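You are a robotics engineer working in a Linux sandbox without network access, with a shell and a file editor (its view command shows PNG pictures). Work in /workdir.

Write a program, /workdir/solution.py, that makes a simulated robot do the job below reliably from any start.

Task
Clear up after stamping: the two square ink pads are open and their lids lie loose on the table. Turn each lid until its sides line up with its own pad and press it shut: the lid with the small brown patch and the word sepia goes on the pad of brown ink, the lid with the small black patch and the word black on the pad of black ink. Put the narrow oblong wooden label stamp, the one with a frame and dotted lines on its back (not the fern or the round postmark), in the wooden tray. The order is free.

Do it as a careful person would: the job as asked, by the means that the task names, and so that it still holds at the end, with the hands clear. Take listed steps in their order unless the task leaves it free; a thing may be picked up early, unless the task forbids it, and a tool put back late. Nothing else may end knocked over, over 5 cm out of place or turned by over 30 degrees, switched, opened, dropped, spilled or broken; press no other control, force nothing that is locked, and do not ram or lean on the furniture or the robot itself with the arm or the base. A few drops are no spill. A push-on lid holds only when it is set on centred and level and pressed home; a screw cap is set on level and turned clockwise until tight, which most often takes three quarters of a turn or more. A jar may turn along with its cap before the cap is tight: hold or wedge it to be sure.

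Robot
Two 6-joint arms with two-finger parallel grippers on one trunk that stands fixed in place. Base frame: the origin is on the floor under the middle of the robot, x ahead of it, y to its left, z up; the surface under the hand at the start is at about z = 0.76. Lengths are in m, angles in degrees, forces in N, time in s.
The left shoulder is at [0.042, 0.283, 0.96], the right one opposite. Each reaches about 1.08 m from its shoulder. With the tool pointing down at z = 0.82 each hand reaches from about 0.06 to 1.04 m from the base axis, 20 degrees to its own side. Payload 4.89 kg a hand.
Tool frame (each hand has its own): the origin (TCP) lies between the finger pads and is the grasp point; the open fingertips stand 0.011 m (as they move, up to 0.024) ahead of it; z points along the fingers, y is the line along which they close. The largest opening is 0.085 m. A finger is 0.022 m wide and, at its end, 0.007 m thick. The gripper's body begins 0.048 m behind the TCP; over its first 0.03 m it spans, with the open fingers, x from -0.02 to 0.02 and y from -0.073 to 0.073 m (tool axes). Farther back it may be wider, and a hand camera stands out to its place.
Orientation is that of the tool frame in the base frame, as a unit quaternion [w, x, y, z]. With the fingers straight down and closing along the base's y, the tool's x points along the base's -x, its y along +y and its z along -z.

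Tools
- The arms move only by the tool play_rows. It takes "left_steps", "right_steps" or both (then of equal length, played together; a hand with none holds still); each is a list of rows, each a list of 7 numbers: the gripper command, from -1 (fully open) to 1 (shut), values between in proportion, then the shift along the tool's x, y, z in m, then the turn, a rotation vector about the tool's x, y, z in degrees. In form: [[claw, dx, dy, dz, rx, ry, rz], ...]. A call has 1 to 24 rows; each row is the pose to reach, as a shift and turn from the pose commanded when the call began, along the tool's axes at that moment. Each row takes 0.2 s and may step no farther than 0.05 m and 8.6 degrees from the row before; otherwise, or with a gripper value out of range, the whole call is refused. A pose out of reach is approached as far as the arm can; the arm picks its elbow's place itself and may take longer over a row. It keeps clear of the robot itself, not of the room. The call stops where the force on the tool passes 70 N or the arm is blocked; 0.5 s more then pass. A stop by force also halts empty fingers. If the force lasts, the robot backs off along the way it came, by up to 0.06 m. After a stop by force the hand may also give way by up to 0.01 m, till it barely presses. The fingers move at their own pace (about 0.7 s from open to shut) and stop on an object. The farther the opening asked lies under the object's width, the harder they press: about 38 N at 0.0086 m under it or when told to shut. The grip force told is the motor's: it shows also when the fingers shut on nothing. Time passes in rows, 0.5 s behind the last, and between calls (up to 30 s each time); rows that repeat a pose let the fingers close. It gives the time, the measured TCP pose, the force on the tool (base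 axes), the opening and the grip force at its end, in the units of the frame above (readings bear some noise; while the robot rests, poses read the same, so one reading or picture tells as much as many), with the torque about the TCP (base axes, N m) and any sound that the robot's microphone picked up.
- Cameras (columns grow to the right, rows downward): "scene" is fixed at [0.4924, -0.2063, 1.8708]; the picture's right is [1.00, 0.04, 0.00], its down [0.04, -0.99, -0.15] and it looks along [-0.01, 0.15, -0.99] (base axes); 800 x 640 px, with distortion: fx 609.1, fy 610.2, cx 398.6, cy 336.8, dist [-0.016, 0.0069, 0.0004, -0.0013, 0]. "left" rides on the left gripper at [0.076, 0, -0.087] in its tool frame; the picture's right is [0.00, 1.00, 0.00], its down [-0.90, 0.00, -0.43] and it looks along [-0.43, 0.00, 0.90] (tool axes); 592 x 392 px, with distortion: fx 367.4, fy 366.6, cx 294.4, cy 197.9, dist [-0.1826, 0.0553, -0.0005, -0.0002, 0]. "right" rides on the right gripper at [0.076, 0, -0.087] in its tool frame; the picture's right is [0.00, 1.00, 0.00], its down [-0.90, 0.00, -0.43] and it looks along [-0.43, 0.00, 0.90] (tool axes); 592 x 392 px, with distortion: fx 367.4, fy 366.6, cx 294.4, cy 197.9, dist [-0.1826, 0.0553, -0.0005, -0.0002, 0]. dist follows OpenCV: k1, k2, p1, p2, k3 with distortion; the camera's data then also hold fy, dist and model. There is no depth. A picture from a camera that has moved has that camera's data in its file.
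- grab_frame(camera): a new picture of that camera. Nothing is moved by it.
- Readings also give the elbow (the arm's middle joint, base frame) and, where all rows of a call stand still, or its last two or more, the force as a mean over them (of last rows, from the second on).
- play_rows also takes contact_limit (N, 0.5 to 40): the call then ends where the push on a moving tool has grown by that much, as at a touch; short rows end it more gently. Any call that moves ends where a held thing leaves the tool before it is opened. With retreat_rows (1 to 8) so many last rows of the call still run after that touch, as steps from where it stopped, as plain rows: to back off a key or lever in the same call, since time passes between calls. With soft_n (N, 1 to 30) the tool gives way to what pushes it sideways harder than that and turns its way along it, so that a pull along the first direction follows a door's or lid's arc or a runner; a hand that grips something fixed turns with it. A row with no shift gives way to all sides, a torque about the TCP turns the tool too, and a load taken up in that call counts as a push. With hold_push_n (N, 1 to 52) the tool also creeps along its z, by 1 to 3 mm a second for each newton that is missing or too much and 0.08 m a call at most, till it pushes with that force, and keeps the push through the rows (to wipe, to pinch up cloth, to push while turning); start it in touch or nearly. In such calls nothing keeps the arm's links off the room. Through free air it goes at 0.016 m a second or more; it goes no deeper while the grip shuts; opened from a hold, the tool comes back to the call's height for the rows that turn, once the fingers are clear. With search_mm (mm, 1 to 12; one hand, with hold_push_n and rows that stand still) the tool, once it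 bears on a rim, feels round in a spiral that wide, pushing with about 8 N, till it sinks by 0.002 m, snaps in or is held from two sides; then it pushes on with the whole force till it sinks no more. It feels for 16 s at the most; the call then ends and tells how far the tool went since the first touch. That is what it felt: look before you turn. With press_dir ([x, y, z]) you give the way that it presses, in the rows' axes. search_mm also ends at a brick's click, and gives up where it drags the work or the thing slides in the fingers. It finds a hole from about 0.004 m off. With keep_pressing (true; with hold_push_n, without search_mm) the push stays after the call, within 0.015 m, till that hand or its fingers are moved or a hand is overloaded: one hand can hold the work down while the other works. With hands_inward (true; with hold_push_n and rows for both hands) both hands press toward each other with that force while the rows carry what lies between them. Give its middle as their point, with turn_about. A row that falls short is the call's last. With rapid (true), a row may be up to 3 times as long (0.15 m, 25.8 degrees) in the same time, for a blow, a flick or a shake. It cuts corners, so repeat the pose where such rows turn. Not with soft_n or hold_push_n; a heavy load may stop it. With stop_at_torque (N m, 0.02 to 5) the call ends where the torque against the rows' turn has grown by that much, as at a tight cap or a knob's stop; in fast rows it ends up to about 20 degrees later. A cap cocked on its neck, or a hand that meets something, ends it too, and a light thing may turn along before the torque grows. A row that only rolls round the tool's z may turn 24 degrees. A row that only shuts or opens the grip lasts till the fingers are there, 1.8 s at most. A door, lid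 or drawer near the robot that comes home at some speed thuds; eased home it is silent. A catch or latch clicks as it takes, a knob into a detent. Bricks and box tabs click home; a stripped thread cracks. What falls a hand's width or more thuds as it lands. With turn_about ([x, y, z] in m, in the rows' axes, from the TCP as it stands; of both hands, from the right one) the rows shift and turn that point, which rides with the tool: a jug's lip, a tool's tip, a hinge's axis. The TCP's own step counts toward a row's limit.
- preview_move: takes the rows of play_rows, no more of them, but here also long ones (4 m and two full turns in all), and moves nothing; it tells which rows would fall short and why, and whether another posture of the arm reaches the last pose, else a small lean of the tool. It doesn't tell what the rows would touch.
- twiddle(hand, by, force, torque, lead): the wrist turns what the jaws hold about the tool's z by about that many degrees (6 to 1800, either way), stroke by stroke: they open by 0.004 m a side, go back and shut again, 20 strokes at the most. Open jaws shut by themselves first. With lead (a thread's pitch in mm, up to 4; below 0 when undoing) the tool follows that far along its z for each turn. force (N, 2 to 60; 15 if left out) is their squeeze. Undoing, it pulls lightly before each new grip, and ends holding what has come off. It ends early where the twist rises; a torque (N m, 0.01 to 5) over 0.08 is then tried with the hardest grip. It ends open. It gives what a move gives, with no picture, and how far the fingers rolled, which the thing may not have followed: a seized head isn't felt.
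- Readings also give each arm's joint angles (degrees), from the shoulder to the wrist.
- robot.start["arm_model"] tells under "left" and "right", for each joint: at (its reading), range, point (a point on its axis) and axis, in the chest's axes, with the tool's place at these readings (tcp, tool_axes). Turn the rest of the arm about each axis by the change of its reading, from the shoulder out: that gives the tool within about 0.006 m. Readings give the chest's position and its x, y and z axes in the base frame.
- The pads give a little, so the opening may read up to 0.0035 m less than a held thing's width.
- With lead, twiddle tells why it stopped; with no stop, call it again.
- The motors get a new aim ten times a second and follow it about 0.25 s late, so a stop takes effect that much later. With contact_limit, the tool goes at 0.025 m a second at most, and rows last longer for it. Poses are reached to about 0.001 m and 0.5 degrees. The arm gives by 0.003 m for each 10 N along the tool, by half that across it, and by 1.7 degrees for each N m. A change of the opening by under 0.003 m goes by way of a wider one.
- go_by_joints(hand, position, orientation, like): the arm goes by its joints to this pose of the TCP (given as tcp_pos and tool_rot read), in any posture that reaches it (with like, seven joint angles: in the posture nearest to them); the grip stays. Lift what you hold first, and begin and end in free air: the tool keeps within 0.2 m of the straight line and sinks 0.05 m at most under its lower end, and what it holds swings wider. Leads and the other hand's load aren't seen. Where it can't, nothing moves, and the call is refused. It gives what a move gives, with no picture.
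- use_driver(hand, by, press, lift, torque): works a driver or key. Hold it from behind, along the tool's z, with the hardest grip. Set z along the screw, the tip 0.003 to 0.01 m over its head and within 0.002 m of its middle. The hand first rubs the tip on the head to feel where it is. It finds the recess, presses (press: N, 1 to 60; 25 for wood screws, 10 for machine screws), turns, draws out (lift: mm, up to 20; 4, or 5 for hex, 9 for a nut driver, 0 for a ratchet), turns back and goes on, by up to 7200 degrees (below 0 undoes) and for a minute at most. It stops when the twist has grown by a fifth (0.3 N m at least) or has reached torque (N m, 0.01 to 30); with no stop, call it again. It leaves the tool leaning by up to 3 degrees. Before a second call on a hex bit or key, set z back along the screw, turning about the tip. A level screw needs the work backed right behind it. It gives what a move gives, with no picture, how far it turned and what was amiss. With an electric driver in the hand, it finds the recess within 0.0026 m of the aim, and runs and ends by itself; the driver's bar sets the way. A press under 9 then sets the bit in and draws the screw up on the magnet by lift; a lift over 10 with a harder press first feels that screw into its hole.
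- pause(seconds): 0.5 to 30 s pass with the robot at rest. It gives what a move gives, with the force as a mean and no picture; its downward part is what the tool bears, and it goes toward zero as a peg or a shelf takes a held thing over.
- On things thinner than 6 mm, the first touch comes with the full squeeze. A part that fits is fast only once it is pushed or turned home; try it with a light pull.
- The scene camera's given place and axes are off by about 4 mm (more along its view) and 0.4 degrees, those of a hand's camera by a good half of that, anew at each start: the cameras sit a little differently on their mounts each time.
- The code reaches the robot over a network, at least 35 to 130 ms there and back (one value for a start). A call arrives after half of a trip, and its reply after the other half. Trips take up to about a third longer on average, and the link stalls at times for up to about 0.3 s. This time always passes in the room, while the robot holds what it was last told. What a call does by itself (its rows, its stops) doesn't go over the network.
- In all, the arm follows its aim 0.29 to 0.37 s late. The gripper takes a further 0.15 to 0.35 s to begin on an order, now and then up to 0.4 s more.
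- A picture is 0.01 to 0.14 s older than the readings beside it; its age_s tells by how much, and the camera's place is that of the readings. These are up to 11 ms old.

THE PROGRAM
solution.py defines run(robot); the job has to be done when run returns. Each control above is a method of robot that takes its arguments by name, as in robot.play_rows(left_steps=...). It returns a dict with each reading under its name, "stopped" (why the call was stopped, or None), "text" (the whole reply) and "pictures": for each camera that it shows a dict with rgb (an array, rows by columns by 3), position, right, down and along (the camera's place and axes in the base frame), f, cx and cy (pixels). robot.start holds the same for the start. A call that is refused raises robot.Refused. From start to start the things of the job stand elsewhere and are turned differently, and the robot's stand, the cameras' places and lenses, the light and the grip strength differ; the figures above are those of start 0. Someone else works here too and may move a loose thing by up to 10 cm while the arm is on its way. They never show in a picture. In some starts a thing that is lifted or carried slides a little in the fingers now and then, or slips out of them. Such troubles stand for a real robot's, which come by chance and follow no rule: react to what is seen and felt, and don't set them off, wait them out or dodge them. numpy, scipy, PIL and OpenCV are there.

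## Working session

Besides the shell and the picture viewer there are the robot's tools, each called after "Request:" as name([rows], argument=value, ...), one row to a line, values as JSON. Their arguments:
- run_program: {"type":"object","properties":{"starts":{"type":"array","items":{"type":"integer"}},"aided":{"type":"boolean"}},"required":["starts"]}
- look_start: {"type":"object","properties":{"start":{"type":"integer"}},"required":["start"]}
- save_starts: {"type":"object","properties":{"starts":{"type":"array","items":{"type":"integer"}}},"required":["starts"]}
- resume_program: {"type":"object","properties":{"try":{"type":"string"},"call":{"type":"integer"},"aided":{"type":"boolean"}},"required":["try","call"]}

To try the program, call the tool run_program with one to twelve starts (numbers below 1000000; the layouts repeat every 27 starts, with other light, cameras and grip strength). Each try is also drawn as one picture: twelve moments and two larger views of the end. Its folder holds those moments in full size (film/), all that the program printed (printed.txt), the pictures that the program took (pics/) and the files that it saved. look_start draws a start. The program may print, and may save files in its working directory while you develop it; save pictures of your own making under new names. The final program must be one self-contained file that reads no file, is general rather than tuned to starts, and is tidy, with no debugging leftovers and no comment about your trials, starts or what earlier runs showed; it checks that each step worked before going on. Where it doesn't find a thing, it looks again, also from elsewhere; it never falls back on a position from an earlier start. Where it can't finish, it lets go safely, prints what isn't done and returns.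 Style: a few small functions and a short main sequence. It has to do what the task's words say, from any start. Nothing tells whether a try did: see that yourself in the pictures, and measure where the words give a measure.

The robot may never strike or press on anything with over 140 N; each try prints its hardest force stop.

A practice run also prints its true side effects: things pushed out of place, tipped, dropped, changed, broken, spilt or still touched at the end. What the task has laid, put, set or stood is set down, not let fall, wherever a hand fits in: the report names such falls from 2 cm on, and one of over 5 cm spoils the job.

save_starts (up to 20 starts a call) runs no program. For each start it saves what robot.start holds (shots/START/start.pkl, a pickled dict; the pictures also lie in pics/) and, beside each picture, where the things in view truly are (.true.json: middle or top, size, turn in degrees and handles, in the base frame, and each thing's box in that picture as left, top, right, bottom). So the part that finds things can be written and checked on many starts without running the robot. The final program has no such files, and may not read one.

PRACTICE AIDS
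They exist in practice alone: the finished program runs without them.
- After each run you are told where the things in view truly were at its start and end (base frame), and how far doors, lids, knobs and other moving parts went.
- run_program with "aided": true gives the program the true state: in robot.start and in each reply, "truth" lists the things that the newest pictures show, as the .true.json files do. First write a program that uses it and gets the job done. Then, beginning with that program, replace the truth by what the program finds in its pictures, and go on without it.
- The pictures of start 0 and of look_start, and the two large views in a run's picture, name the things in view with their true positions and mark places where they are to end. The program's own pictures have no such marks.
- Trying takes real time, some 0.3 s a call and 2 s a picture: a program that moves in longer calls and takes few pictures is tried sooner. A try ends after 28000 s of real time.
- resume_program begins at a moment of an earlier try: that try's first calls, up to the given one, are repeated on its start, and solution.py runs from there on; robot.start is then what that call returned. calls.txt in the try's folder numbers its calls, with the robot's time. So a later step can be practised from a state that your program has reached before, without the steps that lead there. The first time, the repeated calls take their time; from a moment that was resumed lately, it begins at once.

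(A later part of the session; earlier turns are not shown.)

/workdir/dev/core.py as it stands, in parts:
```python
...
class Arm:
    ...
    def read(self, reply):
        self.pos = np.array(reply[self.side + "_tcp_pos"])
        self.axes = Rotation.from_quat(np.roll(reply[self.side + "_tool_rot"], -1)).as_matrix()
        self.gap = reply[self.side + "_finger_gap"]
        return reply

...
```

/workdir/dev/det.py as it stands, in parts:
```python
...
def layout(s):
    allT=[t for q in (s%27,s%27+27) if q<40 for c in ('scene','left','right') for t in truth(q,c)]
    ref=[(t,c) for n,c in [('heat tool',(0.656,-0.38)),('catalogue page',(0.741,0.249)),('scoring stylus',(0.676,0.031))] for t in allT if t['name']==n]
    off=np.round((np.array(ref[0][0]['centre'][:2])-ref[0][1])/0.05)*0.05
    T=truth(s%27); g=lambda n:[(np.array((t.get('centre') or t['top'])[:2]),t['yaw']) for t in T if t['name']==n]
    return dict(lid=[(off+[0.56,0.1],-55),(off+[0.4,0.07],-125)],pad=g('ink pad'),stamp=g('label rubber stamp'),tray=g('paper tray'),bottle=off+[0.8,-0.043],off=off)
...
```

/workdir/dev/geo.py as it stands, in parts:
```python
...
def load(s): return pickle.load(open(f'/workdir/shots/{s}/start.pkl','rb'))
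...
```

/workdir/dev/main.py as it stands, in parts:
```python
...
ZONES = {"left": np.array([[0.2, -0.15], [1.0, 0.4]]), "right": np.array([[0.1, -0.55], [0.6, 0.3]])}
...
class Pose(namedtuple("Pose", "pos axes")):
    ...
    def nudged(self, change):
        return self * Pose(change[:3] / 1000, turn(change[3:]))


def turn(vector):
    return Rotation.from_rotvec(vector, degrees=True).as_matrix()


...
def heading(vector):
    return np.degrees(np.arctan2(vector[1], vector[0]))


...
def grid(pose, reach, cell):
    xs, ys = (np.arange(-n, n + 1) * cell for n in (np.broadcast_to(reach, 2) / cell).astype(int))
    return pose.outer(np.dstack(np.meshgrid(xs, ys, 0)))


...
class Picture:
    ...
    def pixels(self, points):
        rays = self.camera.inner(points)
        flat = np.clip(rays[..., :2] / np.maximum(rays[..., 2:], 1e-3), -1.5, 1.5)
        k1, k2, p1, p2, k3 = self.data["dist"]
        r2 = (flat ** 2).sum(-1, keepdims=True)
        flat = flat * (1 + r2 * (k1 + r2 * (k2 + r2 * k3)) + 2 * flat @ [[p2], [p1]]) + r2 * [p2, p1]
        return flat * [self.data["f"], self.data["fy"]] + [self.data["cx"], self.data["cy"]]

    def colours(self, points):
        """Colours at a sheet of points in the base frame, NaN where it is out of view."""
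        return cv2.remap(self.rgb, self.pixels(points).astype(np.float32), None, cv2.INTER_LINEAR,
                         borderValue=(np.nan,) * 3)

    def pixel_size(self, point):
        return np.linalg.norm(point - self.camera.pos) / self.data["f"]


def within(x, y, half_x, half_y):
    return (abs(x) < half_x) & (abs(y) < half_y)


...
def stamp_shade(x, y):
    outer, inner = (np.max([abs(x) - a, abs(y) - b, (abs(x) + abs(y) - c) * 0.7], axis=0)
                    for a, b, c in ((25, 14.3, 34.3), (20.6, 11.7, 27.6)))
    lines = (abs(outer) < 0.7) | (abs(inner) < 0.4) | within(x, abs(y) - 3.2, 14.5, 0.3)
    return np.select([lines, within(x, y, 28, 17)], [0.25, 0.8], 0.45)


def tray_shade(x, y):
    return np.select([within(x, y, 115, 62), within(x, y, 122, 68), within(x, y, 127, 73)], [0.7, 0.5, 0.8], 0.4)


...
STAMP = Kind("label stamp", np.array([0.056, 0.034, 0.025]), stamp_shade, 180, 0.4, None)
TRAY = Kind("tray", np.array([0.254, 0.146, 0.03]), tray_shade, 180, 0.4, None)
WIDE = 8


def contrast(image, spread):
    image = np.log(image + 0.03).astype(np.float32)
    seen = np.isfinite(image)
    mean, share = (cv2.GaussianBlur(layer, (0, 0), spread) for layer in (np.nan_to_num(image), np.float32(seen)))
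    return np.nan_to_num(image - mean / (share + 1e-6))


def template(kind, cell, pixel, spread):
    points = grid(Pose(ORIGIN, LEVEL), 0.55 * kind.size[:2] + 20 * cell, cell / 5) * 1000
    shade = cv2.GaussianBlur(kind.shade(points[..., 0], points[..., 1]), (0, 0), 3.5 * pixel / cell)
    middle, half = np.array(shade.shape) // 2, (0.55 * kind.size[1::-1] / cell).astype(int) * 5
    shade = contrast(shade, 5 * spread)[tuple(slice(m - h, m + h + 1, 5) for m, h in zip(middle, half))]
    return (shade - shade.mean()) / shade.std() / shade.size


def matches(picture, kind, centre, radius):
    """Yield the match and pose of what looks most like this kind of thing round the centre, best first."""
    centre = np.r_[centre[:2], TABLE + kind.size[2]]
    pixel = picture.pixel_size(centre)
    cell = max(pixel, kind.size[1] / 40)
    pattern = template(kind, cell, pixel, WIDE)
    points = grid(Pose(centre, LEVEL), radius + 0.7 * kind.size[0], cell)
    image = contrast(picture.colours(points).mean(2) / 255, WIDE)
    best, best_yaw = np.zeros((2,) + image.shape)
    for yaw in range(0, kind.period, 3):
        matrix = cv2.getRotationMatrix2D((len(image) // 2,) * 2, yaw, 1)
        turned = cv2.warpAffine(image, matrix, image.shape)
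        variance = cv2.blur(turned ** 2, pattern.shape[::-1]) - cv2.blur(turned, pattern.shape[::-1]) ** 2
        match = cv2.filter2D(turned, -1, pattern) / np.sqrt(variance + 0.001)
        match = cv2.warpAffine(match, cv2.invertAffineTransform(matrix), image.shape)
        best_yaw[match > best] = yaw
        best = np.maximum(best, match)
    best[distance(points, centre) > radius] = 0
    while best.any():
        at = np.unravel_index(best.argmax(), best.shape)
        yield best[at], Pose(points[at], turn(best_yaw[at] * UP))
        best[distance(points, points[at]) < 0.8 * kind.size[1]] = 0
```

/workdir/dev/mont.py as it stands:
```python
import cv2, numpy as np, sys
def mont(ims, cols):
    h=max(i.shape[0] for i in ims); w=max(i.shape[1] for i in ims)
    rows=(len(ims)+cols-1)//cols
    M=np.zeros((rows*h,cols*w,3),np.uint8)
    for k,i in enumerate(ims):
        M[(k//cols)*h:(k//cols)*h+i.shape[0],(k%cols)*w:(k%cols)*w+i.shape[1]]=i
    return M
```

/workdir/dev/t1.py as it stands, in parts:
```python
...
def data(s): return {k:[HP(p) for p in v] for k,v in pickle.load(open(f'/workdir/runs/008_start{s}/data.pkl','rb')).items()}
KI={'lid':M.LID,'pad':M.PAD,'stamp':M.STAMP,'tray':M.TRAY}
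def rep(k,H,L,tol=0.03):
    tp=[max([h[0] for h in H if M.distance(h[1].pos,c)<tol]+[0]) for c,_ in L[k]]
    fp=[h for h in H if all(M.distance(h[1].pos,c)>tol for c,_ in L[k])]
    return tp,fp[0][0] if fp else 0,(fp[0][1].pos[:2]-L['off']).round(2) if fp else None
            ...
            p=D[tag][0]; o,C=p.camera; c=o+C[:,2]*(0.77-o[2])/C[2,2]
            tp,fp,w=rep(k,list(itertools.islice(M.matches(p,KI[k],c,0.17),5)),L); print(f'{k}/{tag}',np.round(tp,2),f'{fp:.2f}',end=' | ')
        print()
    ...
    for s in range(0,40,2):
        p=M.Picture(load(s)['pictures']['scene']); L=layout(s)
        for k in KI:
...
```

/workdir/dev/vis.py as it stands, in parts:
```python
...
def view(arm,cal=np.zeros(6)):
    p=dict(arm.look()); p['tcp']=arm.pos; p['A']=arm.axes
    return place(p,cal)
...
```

```bash
cd /workdir/dev; cat > t2.py <<'E'
from t1 import *
import cv2
from mont import mont
M.WIDE=6
ims=[];im2=[]
for s in (2,6,10,21):
    D=data(s); L=layout(s)
    p=D['tray'][0]; m,P=next(M.matches(p,M.TRAY,L['tray'][0][0],0.05)); print(m,P.pos,L['tray'],M.heading(P.axes[:,0]))
    ims.append(np.nan_to_num(p.colours(M.grid(P,np.array([0.16,0.1]),0.001))).astype(np.uint8)[...,::-1])
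    p=D['stamp_near'][0]; m,P=next(M.matches(p,M.STAMP,L['stamp'][0][0],0.05)); print(m,P.pos,L['stamp'],M.heading(P.axes[:,0]))
    im2.append(np.nan_to_num(p.colours(M.grid(P,np.array([0.04,0.025]),0.00025))).astype(np.uint8)[...,::-1])
G=M.grid(M.Pose(M.ORIGIN,M.LEVEL),np.array([0.04,0.025]),0.00025)*1000
t=(M.stamp_shade(G[...,0],G[...,1])*255).astype(np.uint8)
cv2.imwrite('m0.png',mont(ims+im2+[np.dstack([t]*3)],4))
E
python t2.py
```

```text
0.535708487033844 [ 0.34 -0.48  0.79] [(array([ 0.33, -0.48]), 17.0)] 108.0
0.6248419284820557 [ 0.35 -0.02  0.79] [(array([ 0.35, -0.03]), -71.0)] 108.0
0.41386255621910095 [ 0.38 -0.16  0.79] [(array([ 0.37, -0.16]), 149.0)] 59.99999999999999
0.5709909796714783 [0.3  0.06 0.79] [(array([0.29, 0.05]), -56.0)] 123.00000000000001
0.5214875936508179 [ 0.29 -0.33  0.79] [(array([ 0.29, -0.33]), -174.0)] 96.00000000000001
0.5366483926773071 [0.22 0.06 0.79] [(array([0.22, 0.06]), -116.0)] 66.0
0.5205824971199036 [ 0.34 -0.35  0.79] [(array([ 0.34, -0.35]), -80.0)] 9.0
0.566698431968689 [ 0.4  -0.21  0.79] [(array([ 0.4 , -0.21]), -158.0)] 24.0
```

View /workdir/dev/m0.png

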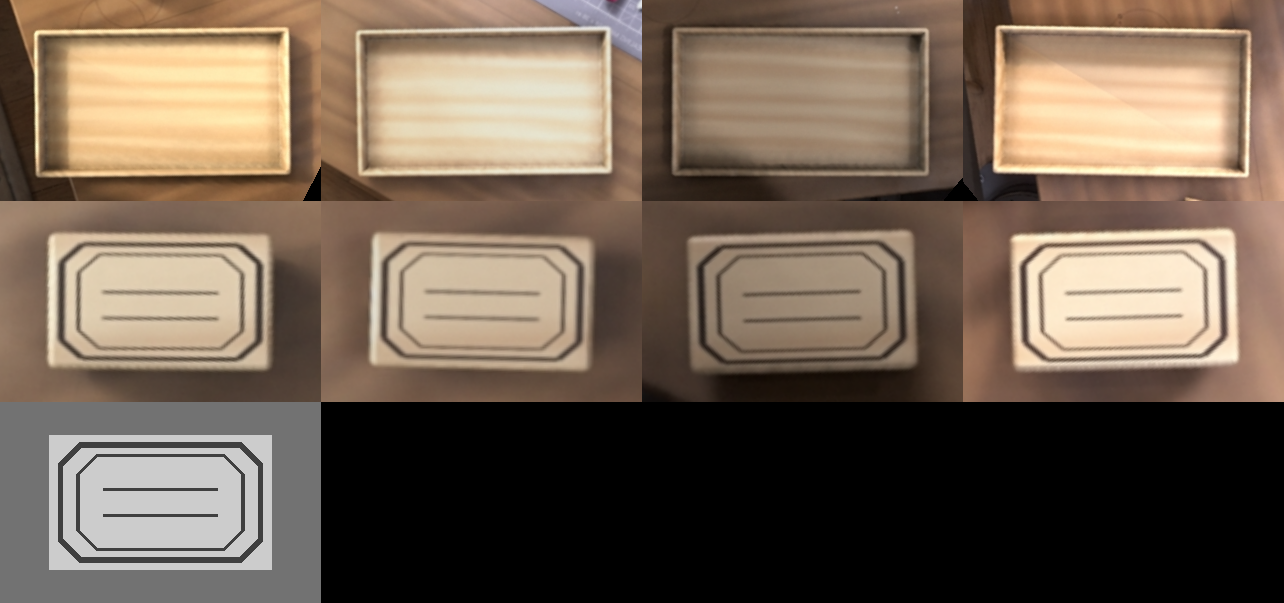

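```bash
cd /workdir/dev; python - <<'E'
s=open('main.py').read()
s=s.replace('''    def colours(self, points):
        """Colours at a sheet of points in the base frame, NaN where it is out of view."""
        return cv2.remap(self.rgb, self.pixels(points).astype(np.float32), None, cv2.INTER_LINEAR,
                         borderValue=(np.nan,) * 3)
''','''    def colours(self, points, blur=0.1):
        """Colours at a sheet of points in the base frame, NaN where it is out of view."""
        return cv2.remap(cv2.GaussianBlur(self.rgb, (0, 0), blur), np.float32(self.pixels(points)), None,
                         cv2.INTER_LINEAR, borderValue=(np.nan,) * 3)
''')
s=s.replace('''    outer, inner = (np.max([abs(x) - a, abs(y) - b, (abs(x) + abs(y) - c) * 0.7], axis=0)
                    for a, b, c in ((25, 14.3, 34.3), (20.6, 11.7, 27.6)))
    lines = (abs(outer) < 0.7) | (abs(inner) < 0.4) | within(x, abs(y) - 3.2, 14.5, 0.3)
    return np.select([lines, within(x, y, 28, 17)], [0.25, 0.8], 0.45)
''','''    outer, inner = (np.max([abs(x) * 0.6 - a, abs(y) - a, (abs(x) * 0.6 + abs(y) - b) * 0.7], axis=0)
                    for a, b in ((14.6, 26), (12.2, 21.5)))
    lines = (abs(outer) < 0.6) | (abs(inner) < 0.3) | within(x, abs(y) - 3.2, 14.5, 0.3)
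    return np.select([lines, within(x, y, 28, 17)], [0.15, 0.8], 0.5)
''')
s=s.replace("[0.7, 0.5, 0.8], 0.4)","[0.7, 0.45, 0.8], 0.4)").replace("within(x, y, 115, 62), within(x, y, 122, 68), within(x, y, 127, 73)","within(x, y, 108, 56), within(x, y, 121, 68), within(x, y, 127, 73)")
s=s.replace("def template(kind, cell, pixel, spread):","def template(kind, cell, spread):").replace("3.5 * pixel / cell","BL").replace("template(kind, cell, pixel, WIDE)","template(kind, cell, WIDE)")
s=s.replace("picture.colours(points).mean(2)","picture.colours(points, 0.6 * cell / pixel).mean(2)")
s=s.replace("range(0, kind.period, 3)","range(0, kind.period, max(3, kind.period // 60))")
s=s.replace("WIDE = 8","WIDE = 8\nBL = 4.5")
open('main.py','w').write(s)
E
cat > t2.py <<'E'
from t1 import *
DD={s:data(s) for s in (2,6,10,21)}
for M.WIDE,M.BL in ((3,4),(5,4),(5,5)):
    print(M.WIDE,M.BL)
    for k,tag in (('lid','lid'),('lid','pad2'),('pad','pad2'),('pad','lid2'),('stamp','stamp'),('stamp','stamp_near'),('stamp','pad2'),('tray','tray'),('tray','pad')):
        T=[];F=[]
        for s,D in DD.items():
            L=layout(s); p=D[tag][0]; o,C=p.camera; c=o+C[:,2]*(0.77-o[2])/C[2,2]
            tp,fp,w=rep(k,list(itertools.islice(M.matches(p,KI[k],c,0.17),4)),L); T+=[t for t in tp if t];F.append(fp)
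        print(f'  {k}/{tag}',np.array(T),np.array(F))
E
time python t2.py
```

```text
3 4
  lid/lid [0.86 0.82 0.82 0.78 0.77 0.84 0.84 0.81] [0.46 0.49 0.4  0.46]
  lid/pad2 [] [0.64 0.8  0.76 0.59]
  pad/pad2 [0.91 0.74 0.92 0.67 0.91 0.79 0.84 0.75] [0.41 0.4  0.4  0.4 ]
  pad/lid2 [] [0.68 0.59 0.64 0.7 ]
  stamp/stamp [0.45 0.4  0.38 0.38] [0.26 0.32 0.31 0.28]
  stamp/stamp_near [0.59 0.52 0.57 0.6 ] [0.36 0.27 0.31 0.33]
  stamp/pad2 [] [0.26 0.3  0.3  0.24]
  tray/tray [0.59 0.55 0.62 0.51] [0.24 0.23 0.27 0.24]
  tray/pad [] [0.19 0.22 0.21 0.21]
5 4
  lid/lid [0.87 0.83 0.84 0.8  0.8  0.87 0.86 0.83] [0.47 0.51 0.39 0.47]
  lid/pad2 [] [0.62 0.78 0.75 0.6 ]
  pad/pad2 [0.92 0.75 0.93 0.67 0.91 0.81 0.86 0.76] [0.41 0.42 0.41 0.38]
  pad/lid2 [] [0.63 0.55 0.61 0.67]
  stamp/stamp [0.38 0.32 0.29 0.28] [0.27 0.34 0.32 0.37]
  stamp/stamp_near [0.53 0.47 0.51 0.54] [0.34 0.27 0.29 0.31]
  stamp/pad2 [] [0.26 0.3  0.29 0.25]
  tray/tray [0.58 0.49 0.6  0.47] [0.22 0.2  0.21 0.22]
  tray/pad [] [0.17 0.17 0.16 0.16]
5 5
  lid/lid [0.88 0.84 0.85 0.81 0.81 0.87 0.86 0.84] [0.49 0.53 0.39 0.48]
  lid/pad2 [] [0.62 0.78 0.76 0.6 ]
  pad/pad2 [0.93 0.75 0.92 0.67 0.9  0.81 0.87 0.78] [0.41 0.42 0.41 0.39]
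  pad/lid2 [] [0.61 0.53 0.59 0.65]
  stamp/stamp [0.39 0.33 0.29 0.27] [0.32 0.38 0.35 0.42]
  stamp/stamp_near [0.55 0.48 0.53 0.54] [0.34 0.28 0.3  0.31]
  stamp/pad2 [] [0.28 0.31 0.31 0.27]
  tray/tray [0.59 0.49 0.61 0.47] [0.24 0.21 0.22 0.22]
  tray/pad [] [0.18 0.17 0.17 0.18]
real	2m4.661s
user	2m10.709s
sys	0m6.907s
```

```bash
cd /workdir/dev; cat > t2.py <<'E'
from t1 import *
import cv2
from scipy.optimize import minimize
DD={s:data(s) for s in (2,6,10,21)}
M.WIDE,M.BL=4,4
S=[]
for s,D in DD.items():
  for tag in ('stamp','stamp_near'):
    p=D[tag][0]; L=layout(s); c,y=L['stamp'][0]
    m,P=next(M.matches(p,M.STAMP,c,0.008))
    pixel=p.pixel_size(P.pos); cell=max(pixel,0.034/40)
    T=M.template(M.STAMP,cell,4); rgb=cv2.GaussianBlur(p.rgb,(0,0),0.6*cell/pixel)
    def img(v):
        G=M.grid(P.nudged(np.r_[v[0],v[1],v[3],0,0,v[2]]),0.06,cell); I=M.contrast(p.colours(G,0.6*cell/pixel).mean(2)/255,4); n=len(I)//2; a,b=T.shape[0]//2,T.shape[1]//2
        return I[n-a:n+a+1,n-b:n+b+1]
    r=minimize(lambda v:-(img(v)*T).sum()/img(v).std(),np.zeros(4),method='Nelder-Mead',options=dict(initial_simplex=np.r_[np.zeros((1,4)),np.eye(4)],maxfev=60))
    I=img(r.x); print(s,tag,round(m,2),round(-r.fun,2),r.x,I.std()); S.append((cell,I))
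def mk(v):
    def f(x,y):
        outer, inner = (np.max([abs(x) * 0.6 - a, abs(y) - a, (abs(x) * 0.6 + abs(y) - b) * 0.7], axis=0) for a, b in ((v[0], v[1]), (v[2], v[3])))
        r=lambda d,w:np.clip((w-abs(d))/0.2+0.5,0,1)
        lines = np.maximum(np.maximum(r(outer,0.6),r(inner,0.3)),r(abs(y)-3.2,0.3)*(abs(x)<14.5))
        return np.where(M.within(x,y,28,17),0.8+(v[4]-0.8)*lines,v[5])
    return M.STAMP._replace(shade=f)
def sc(v):
    M.BL=v[6]; return np.array([(I*M.template(mk(v),c,4)).sum()/I.std() for c,I in S])
v0=np.array([14.6,26,12.2,21.5,0.3,0.4,4])
r=minimize(lambda v:-sc(v).mean(),v0,method='Nelder-Mead',options=dict(initial_simplex=v0+np.r_[np.zeros((1,7)),np.diag([.3,1,.3,1,.1,.05,.5])],maxfev=100))
print(r.x,sc(r.x))
E
time python t2.py
```

```text
2 stamp 0.35 0.55 [ 0.08  0.36  0.6  -7.55] 0.120450296
2 stamp_near 0.56 0.69 [-0.11  0.07  0.42 -1.54] 0.17675567
6 stamp 0.38 0.61 [ -0.08   0.37  -2.15 -10.49] 0.09256099
6 stamp_near 0.51 0.7 [ 0.15  0.07  1.3  -3.16] 0.15456487
10 stamp 0.36 0.57 [ 0.08  0.54  1.68 -3.27] 0.12566355
10 stamp_near 0.5 0.64 [-0.15  0.2   1.48  1.05] 0.20177637
21 stamp 0.33 0.55 [-0.2  -0.07 -1.63 -6.65] 0.11111228
21 stamp_near 0.52 0.67 [ 0.1  -0.23  1.39 -0.26] 0.18140103
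[14.84 25.59 12.35 20.47  0.34  0.31  4.49] [0.89 0.89 0.88 0.91 0.84 0.87 0.86 0.88]
real	1m27.703s
user	1m19.372s
sys	0m8.293s
```

```bash
cd /workdir/dev; python - <<'E'
s=open('main.py').read()
s=s.replace("((14.6, 26), (12.2, 21.5))","((14.8, 25.6), (12.3, 20.5))").replace("[0.15, 0.8], 0.5)","[0.34, 0.8], 0.36)").replace("WIDE = 8","WIDE = 4")
open('main.py','w').write(s)
E
cat > t2.py <<'E'
from t1 import *
DD={s:data(s) for s in (2,6,10,21)}
for k,tag in (('stamp','stamp'),('stamp','stamp_near'),('stamp','pad2'),('stamp','lid2'),('stamp','tray')):
        T=[];F=[]
        for s,D in DD.items():
            L=layout(s); p=D[tag][0]; o,C=p.camera; c=o+C[:,2]*(0.77-o[2])/C[2,2]
            tp,fp,w=rep(k,list(itertools.islice(M.matches(p,KI[k],c,0.17),4)),L); T+=[t for t in tp if t];F.append(fp)
        print(f'  {k}/{tag}',np.array(T),np.array(F))
R={k:[] for k in ('stamp','tray')}; t0=time.time()
for s in range(0,27):
    p=M.Picture(load(s)['pictures']['scene']); L=layout(s)
    for k in R:
        z=M.ZONES['right']
        H=[h for h in itertools.islice(M.matches(p,KI[k],z.mean(0),0.45),12) if (h[1].pos[:2]>z[0]).all() and (h[1].pos[:2]<z[1]).all()]
        tp,fp,w=rep(k,H,L); R[k].append((s,min(tp),fp,w))
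for k,v in R.items():
    print(k,'true',np.sort([x[1] for x in v])[[0,1,2,5,10]],'false',np.sort([x[2] for x in v])[[-1,-3,10]],'bad',[(x[0],round(float(x[1]),2),round(float(x[2]),2),x[3].tolist()) for x in v if x[1]<x[2]])
# colours
for s in range(40):
    st=load(s); L=layout(s); line=f'{s:2d} '
    for cam in ('scene','left','right'):
        p=M.Picture(st['pictures'][cam])
        if cam!='scene': p.rgb[240:]=np.nan
        for c,y in L['pad']:
            P=M.Pose(np.r_[c,0.7755],M.turn(y*M.UP)); v=np.median(p.colours(M.grid(P,0.015,0.002)).reshape(-1,3),0)
            if np.isfinite(v).all(): line+=f'{cam[0]}P {v[0]/v[1]:.2f},{v[0]/v[2]:.2f},{v[1]:.0f} '
        c,y=L['lid'][0]; P=M.Pose(np.r_[c,0.7735],M.LEVEL); v=p.colours(M.grid(P,0.015,0.002)).reshape(-1,3).mean(0)
        if np.isfinite(v).all() and cam!='scene': line+=f'{cam[0]}L {v[0]/v[1]:.2f},{v[0]/v[2]:.2f},{v[1]:.0f} '
    print(line)
E
time python t2.py
```

```text
  stamp/stamp [0.76 0.72 0.65 0.7 ] [0.35 0.36 0.37 0.33]
  stamp/stamp_near [0.78 0.71 0.76 0.78] [0.42 0.47 0.35 0.33]
  stamp/pad2 [] [0.46 0.52 0.49 0.4 ]
  stamp/lid2 [] [0.36 0.37 0.36 0.35]
  stamp/tray [0.63] [0.39 0.35 0.4  0.39]
stamp true [0.52 0.53 0.53 0.59 0.63] false [0.67 0.58 0.46] bad [(2, 0.52, 0.56, [0.26, -0.14]), (21, 0.57, 0.58, [0.54, -0.53])]
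tray true [0.   0.3  0.33 0.42 0.46] false [0.36 0.31 0.25] bad [(26, 0.0, 0.29, [0.31, 0.2])]
 0 sP 1.08,1.00,60 sP 1.35,1.39,80 lL 1.12,1.16,191 
 1 sP 1.00,0.87,46 sP 1.26,1.25,69 lL 1.07,1.06,140 
 2 sP 1.04,1.02,48 sP 1.31,1.43,69 
 3 sP 1.02,0.94,39 sP 1.29,1.32,61 lL 1.03,1.01,154 
 4 sP 1.02,0.96,53 sP 1.27,1.34,74 
 5 sP 0.97,0.83,48 sP 1.24,1.20,56 lL 1.02,0.97,145 
 6 sP 1.06,1.03,59 sP 1.33,1.45,78 lL 1.05,1.06,191 
 7 sP 1.05,0.98,46 sP 1.31,1.37,73 
 8 sP 1.02,0.95,47 sP 1.28,1.32,72 lL 1.01,0.99,176 
 9 sP 1.02,0.98,59 sP 1.27,1.36,86 
10 sP 0.99,0.91,46 sP 1.27,1.31,50 lL 1.02,1.03,144 
11 sP 1.04,0.97,61 sP 1.31,1.35,83 
12 sP 0.95,0.82,45 sP 1.19,1.16,62 lL 1.04,1.03,122 
13 sP 1.08,1.01,45 sP 1.35,1.40,66 lL 1.08,1.06,158 
14 sP 1.01,0.90,39 sP 1.30,1.31,60 lL 1.03,0.96,135 
15 sP 1.02,0.93,34 sP 1.31,1.35,47 lL 1.06,1.06,151 
16 sP 1.06,0.96,31 sP 1.31,1.33,50 rL 1.07,1.02,101 
17 sP 1.05,0.98,49 sP 1.32,1.40,65 lL 1.04,1.02,129 
18 sP 1.05,0.97,38 sP 1.34,1.40,49 lL 1.06,1.04,130 
19 sP 0.98,0.85,45 sP 1.24,1.22,56 
20 sP 1.03,0.93,41 sP 1.30,1.34,55 
21 sP 1.06,0.98,50 sP 1.31,1.34,73 
22 sP 1.00,0.93,48 sP 1.25,1.31,71 
23 sP 1.06,1.06,60 sP 1.33,1.49,76 lL 1.04,1.06,151 
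24 sP 0.99,0.87,47 sP 1.25,1.24,65 lL 0.99,0.93,177 
25 sP 1.01,0.89,36 sP 1.28,1.29,54 lL 1.05,1.04,140 
26 sP 0.98,0.89,42 sP 1.23,1.25,63 
27 sP 1.04,0.99,56 sP 1.31,1.39,76 lL 1.03,1.04,143 
28 sP 1.03,0.95,45 sP 1.31,1.36,56 lL 1.03,1.00,148 
29 sP 1.07,1.00,39 sP 1.35,1.44,57 
30 sP 1.00,0.91,42 sP 1.26,1.30,63 lL 1.00,0.99,174 
31 sP 1.00,0.89,51 sP 1.27,1.28,59 lL 1.04,1.02,136 
32 sP 1.06,0.99,48 sP 1.34,1.42,72 
33 sP 1.05,0.98,45 sP 1.33,1.41,57 lL 0.99,0.95,175 
34 sP 1.02,0.93,47 sP 1.28,1.31,68 
35 sP 1.10,1.06,42 sP 1.38,1.44,63 
36 sP 1.00,0.93,46 sP 1.25,1.31,57 lL 1.04,1.04,146 
37 sP 1.07,0.99,45 sP 1.34,1.38,61 
38 sP 0.97,0.82,46 sP 1.23,1.18,62 
39 sP 0.99,0.88,45 sP 1.26,1.28,54 lL 1.04,1.05,145 
real	2m18.037s
user	2m31.838s
sys	0m10.142s
```

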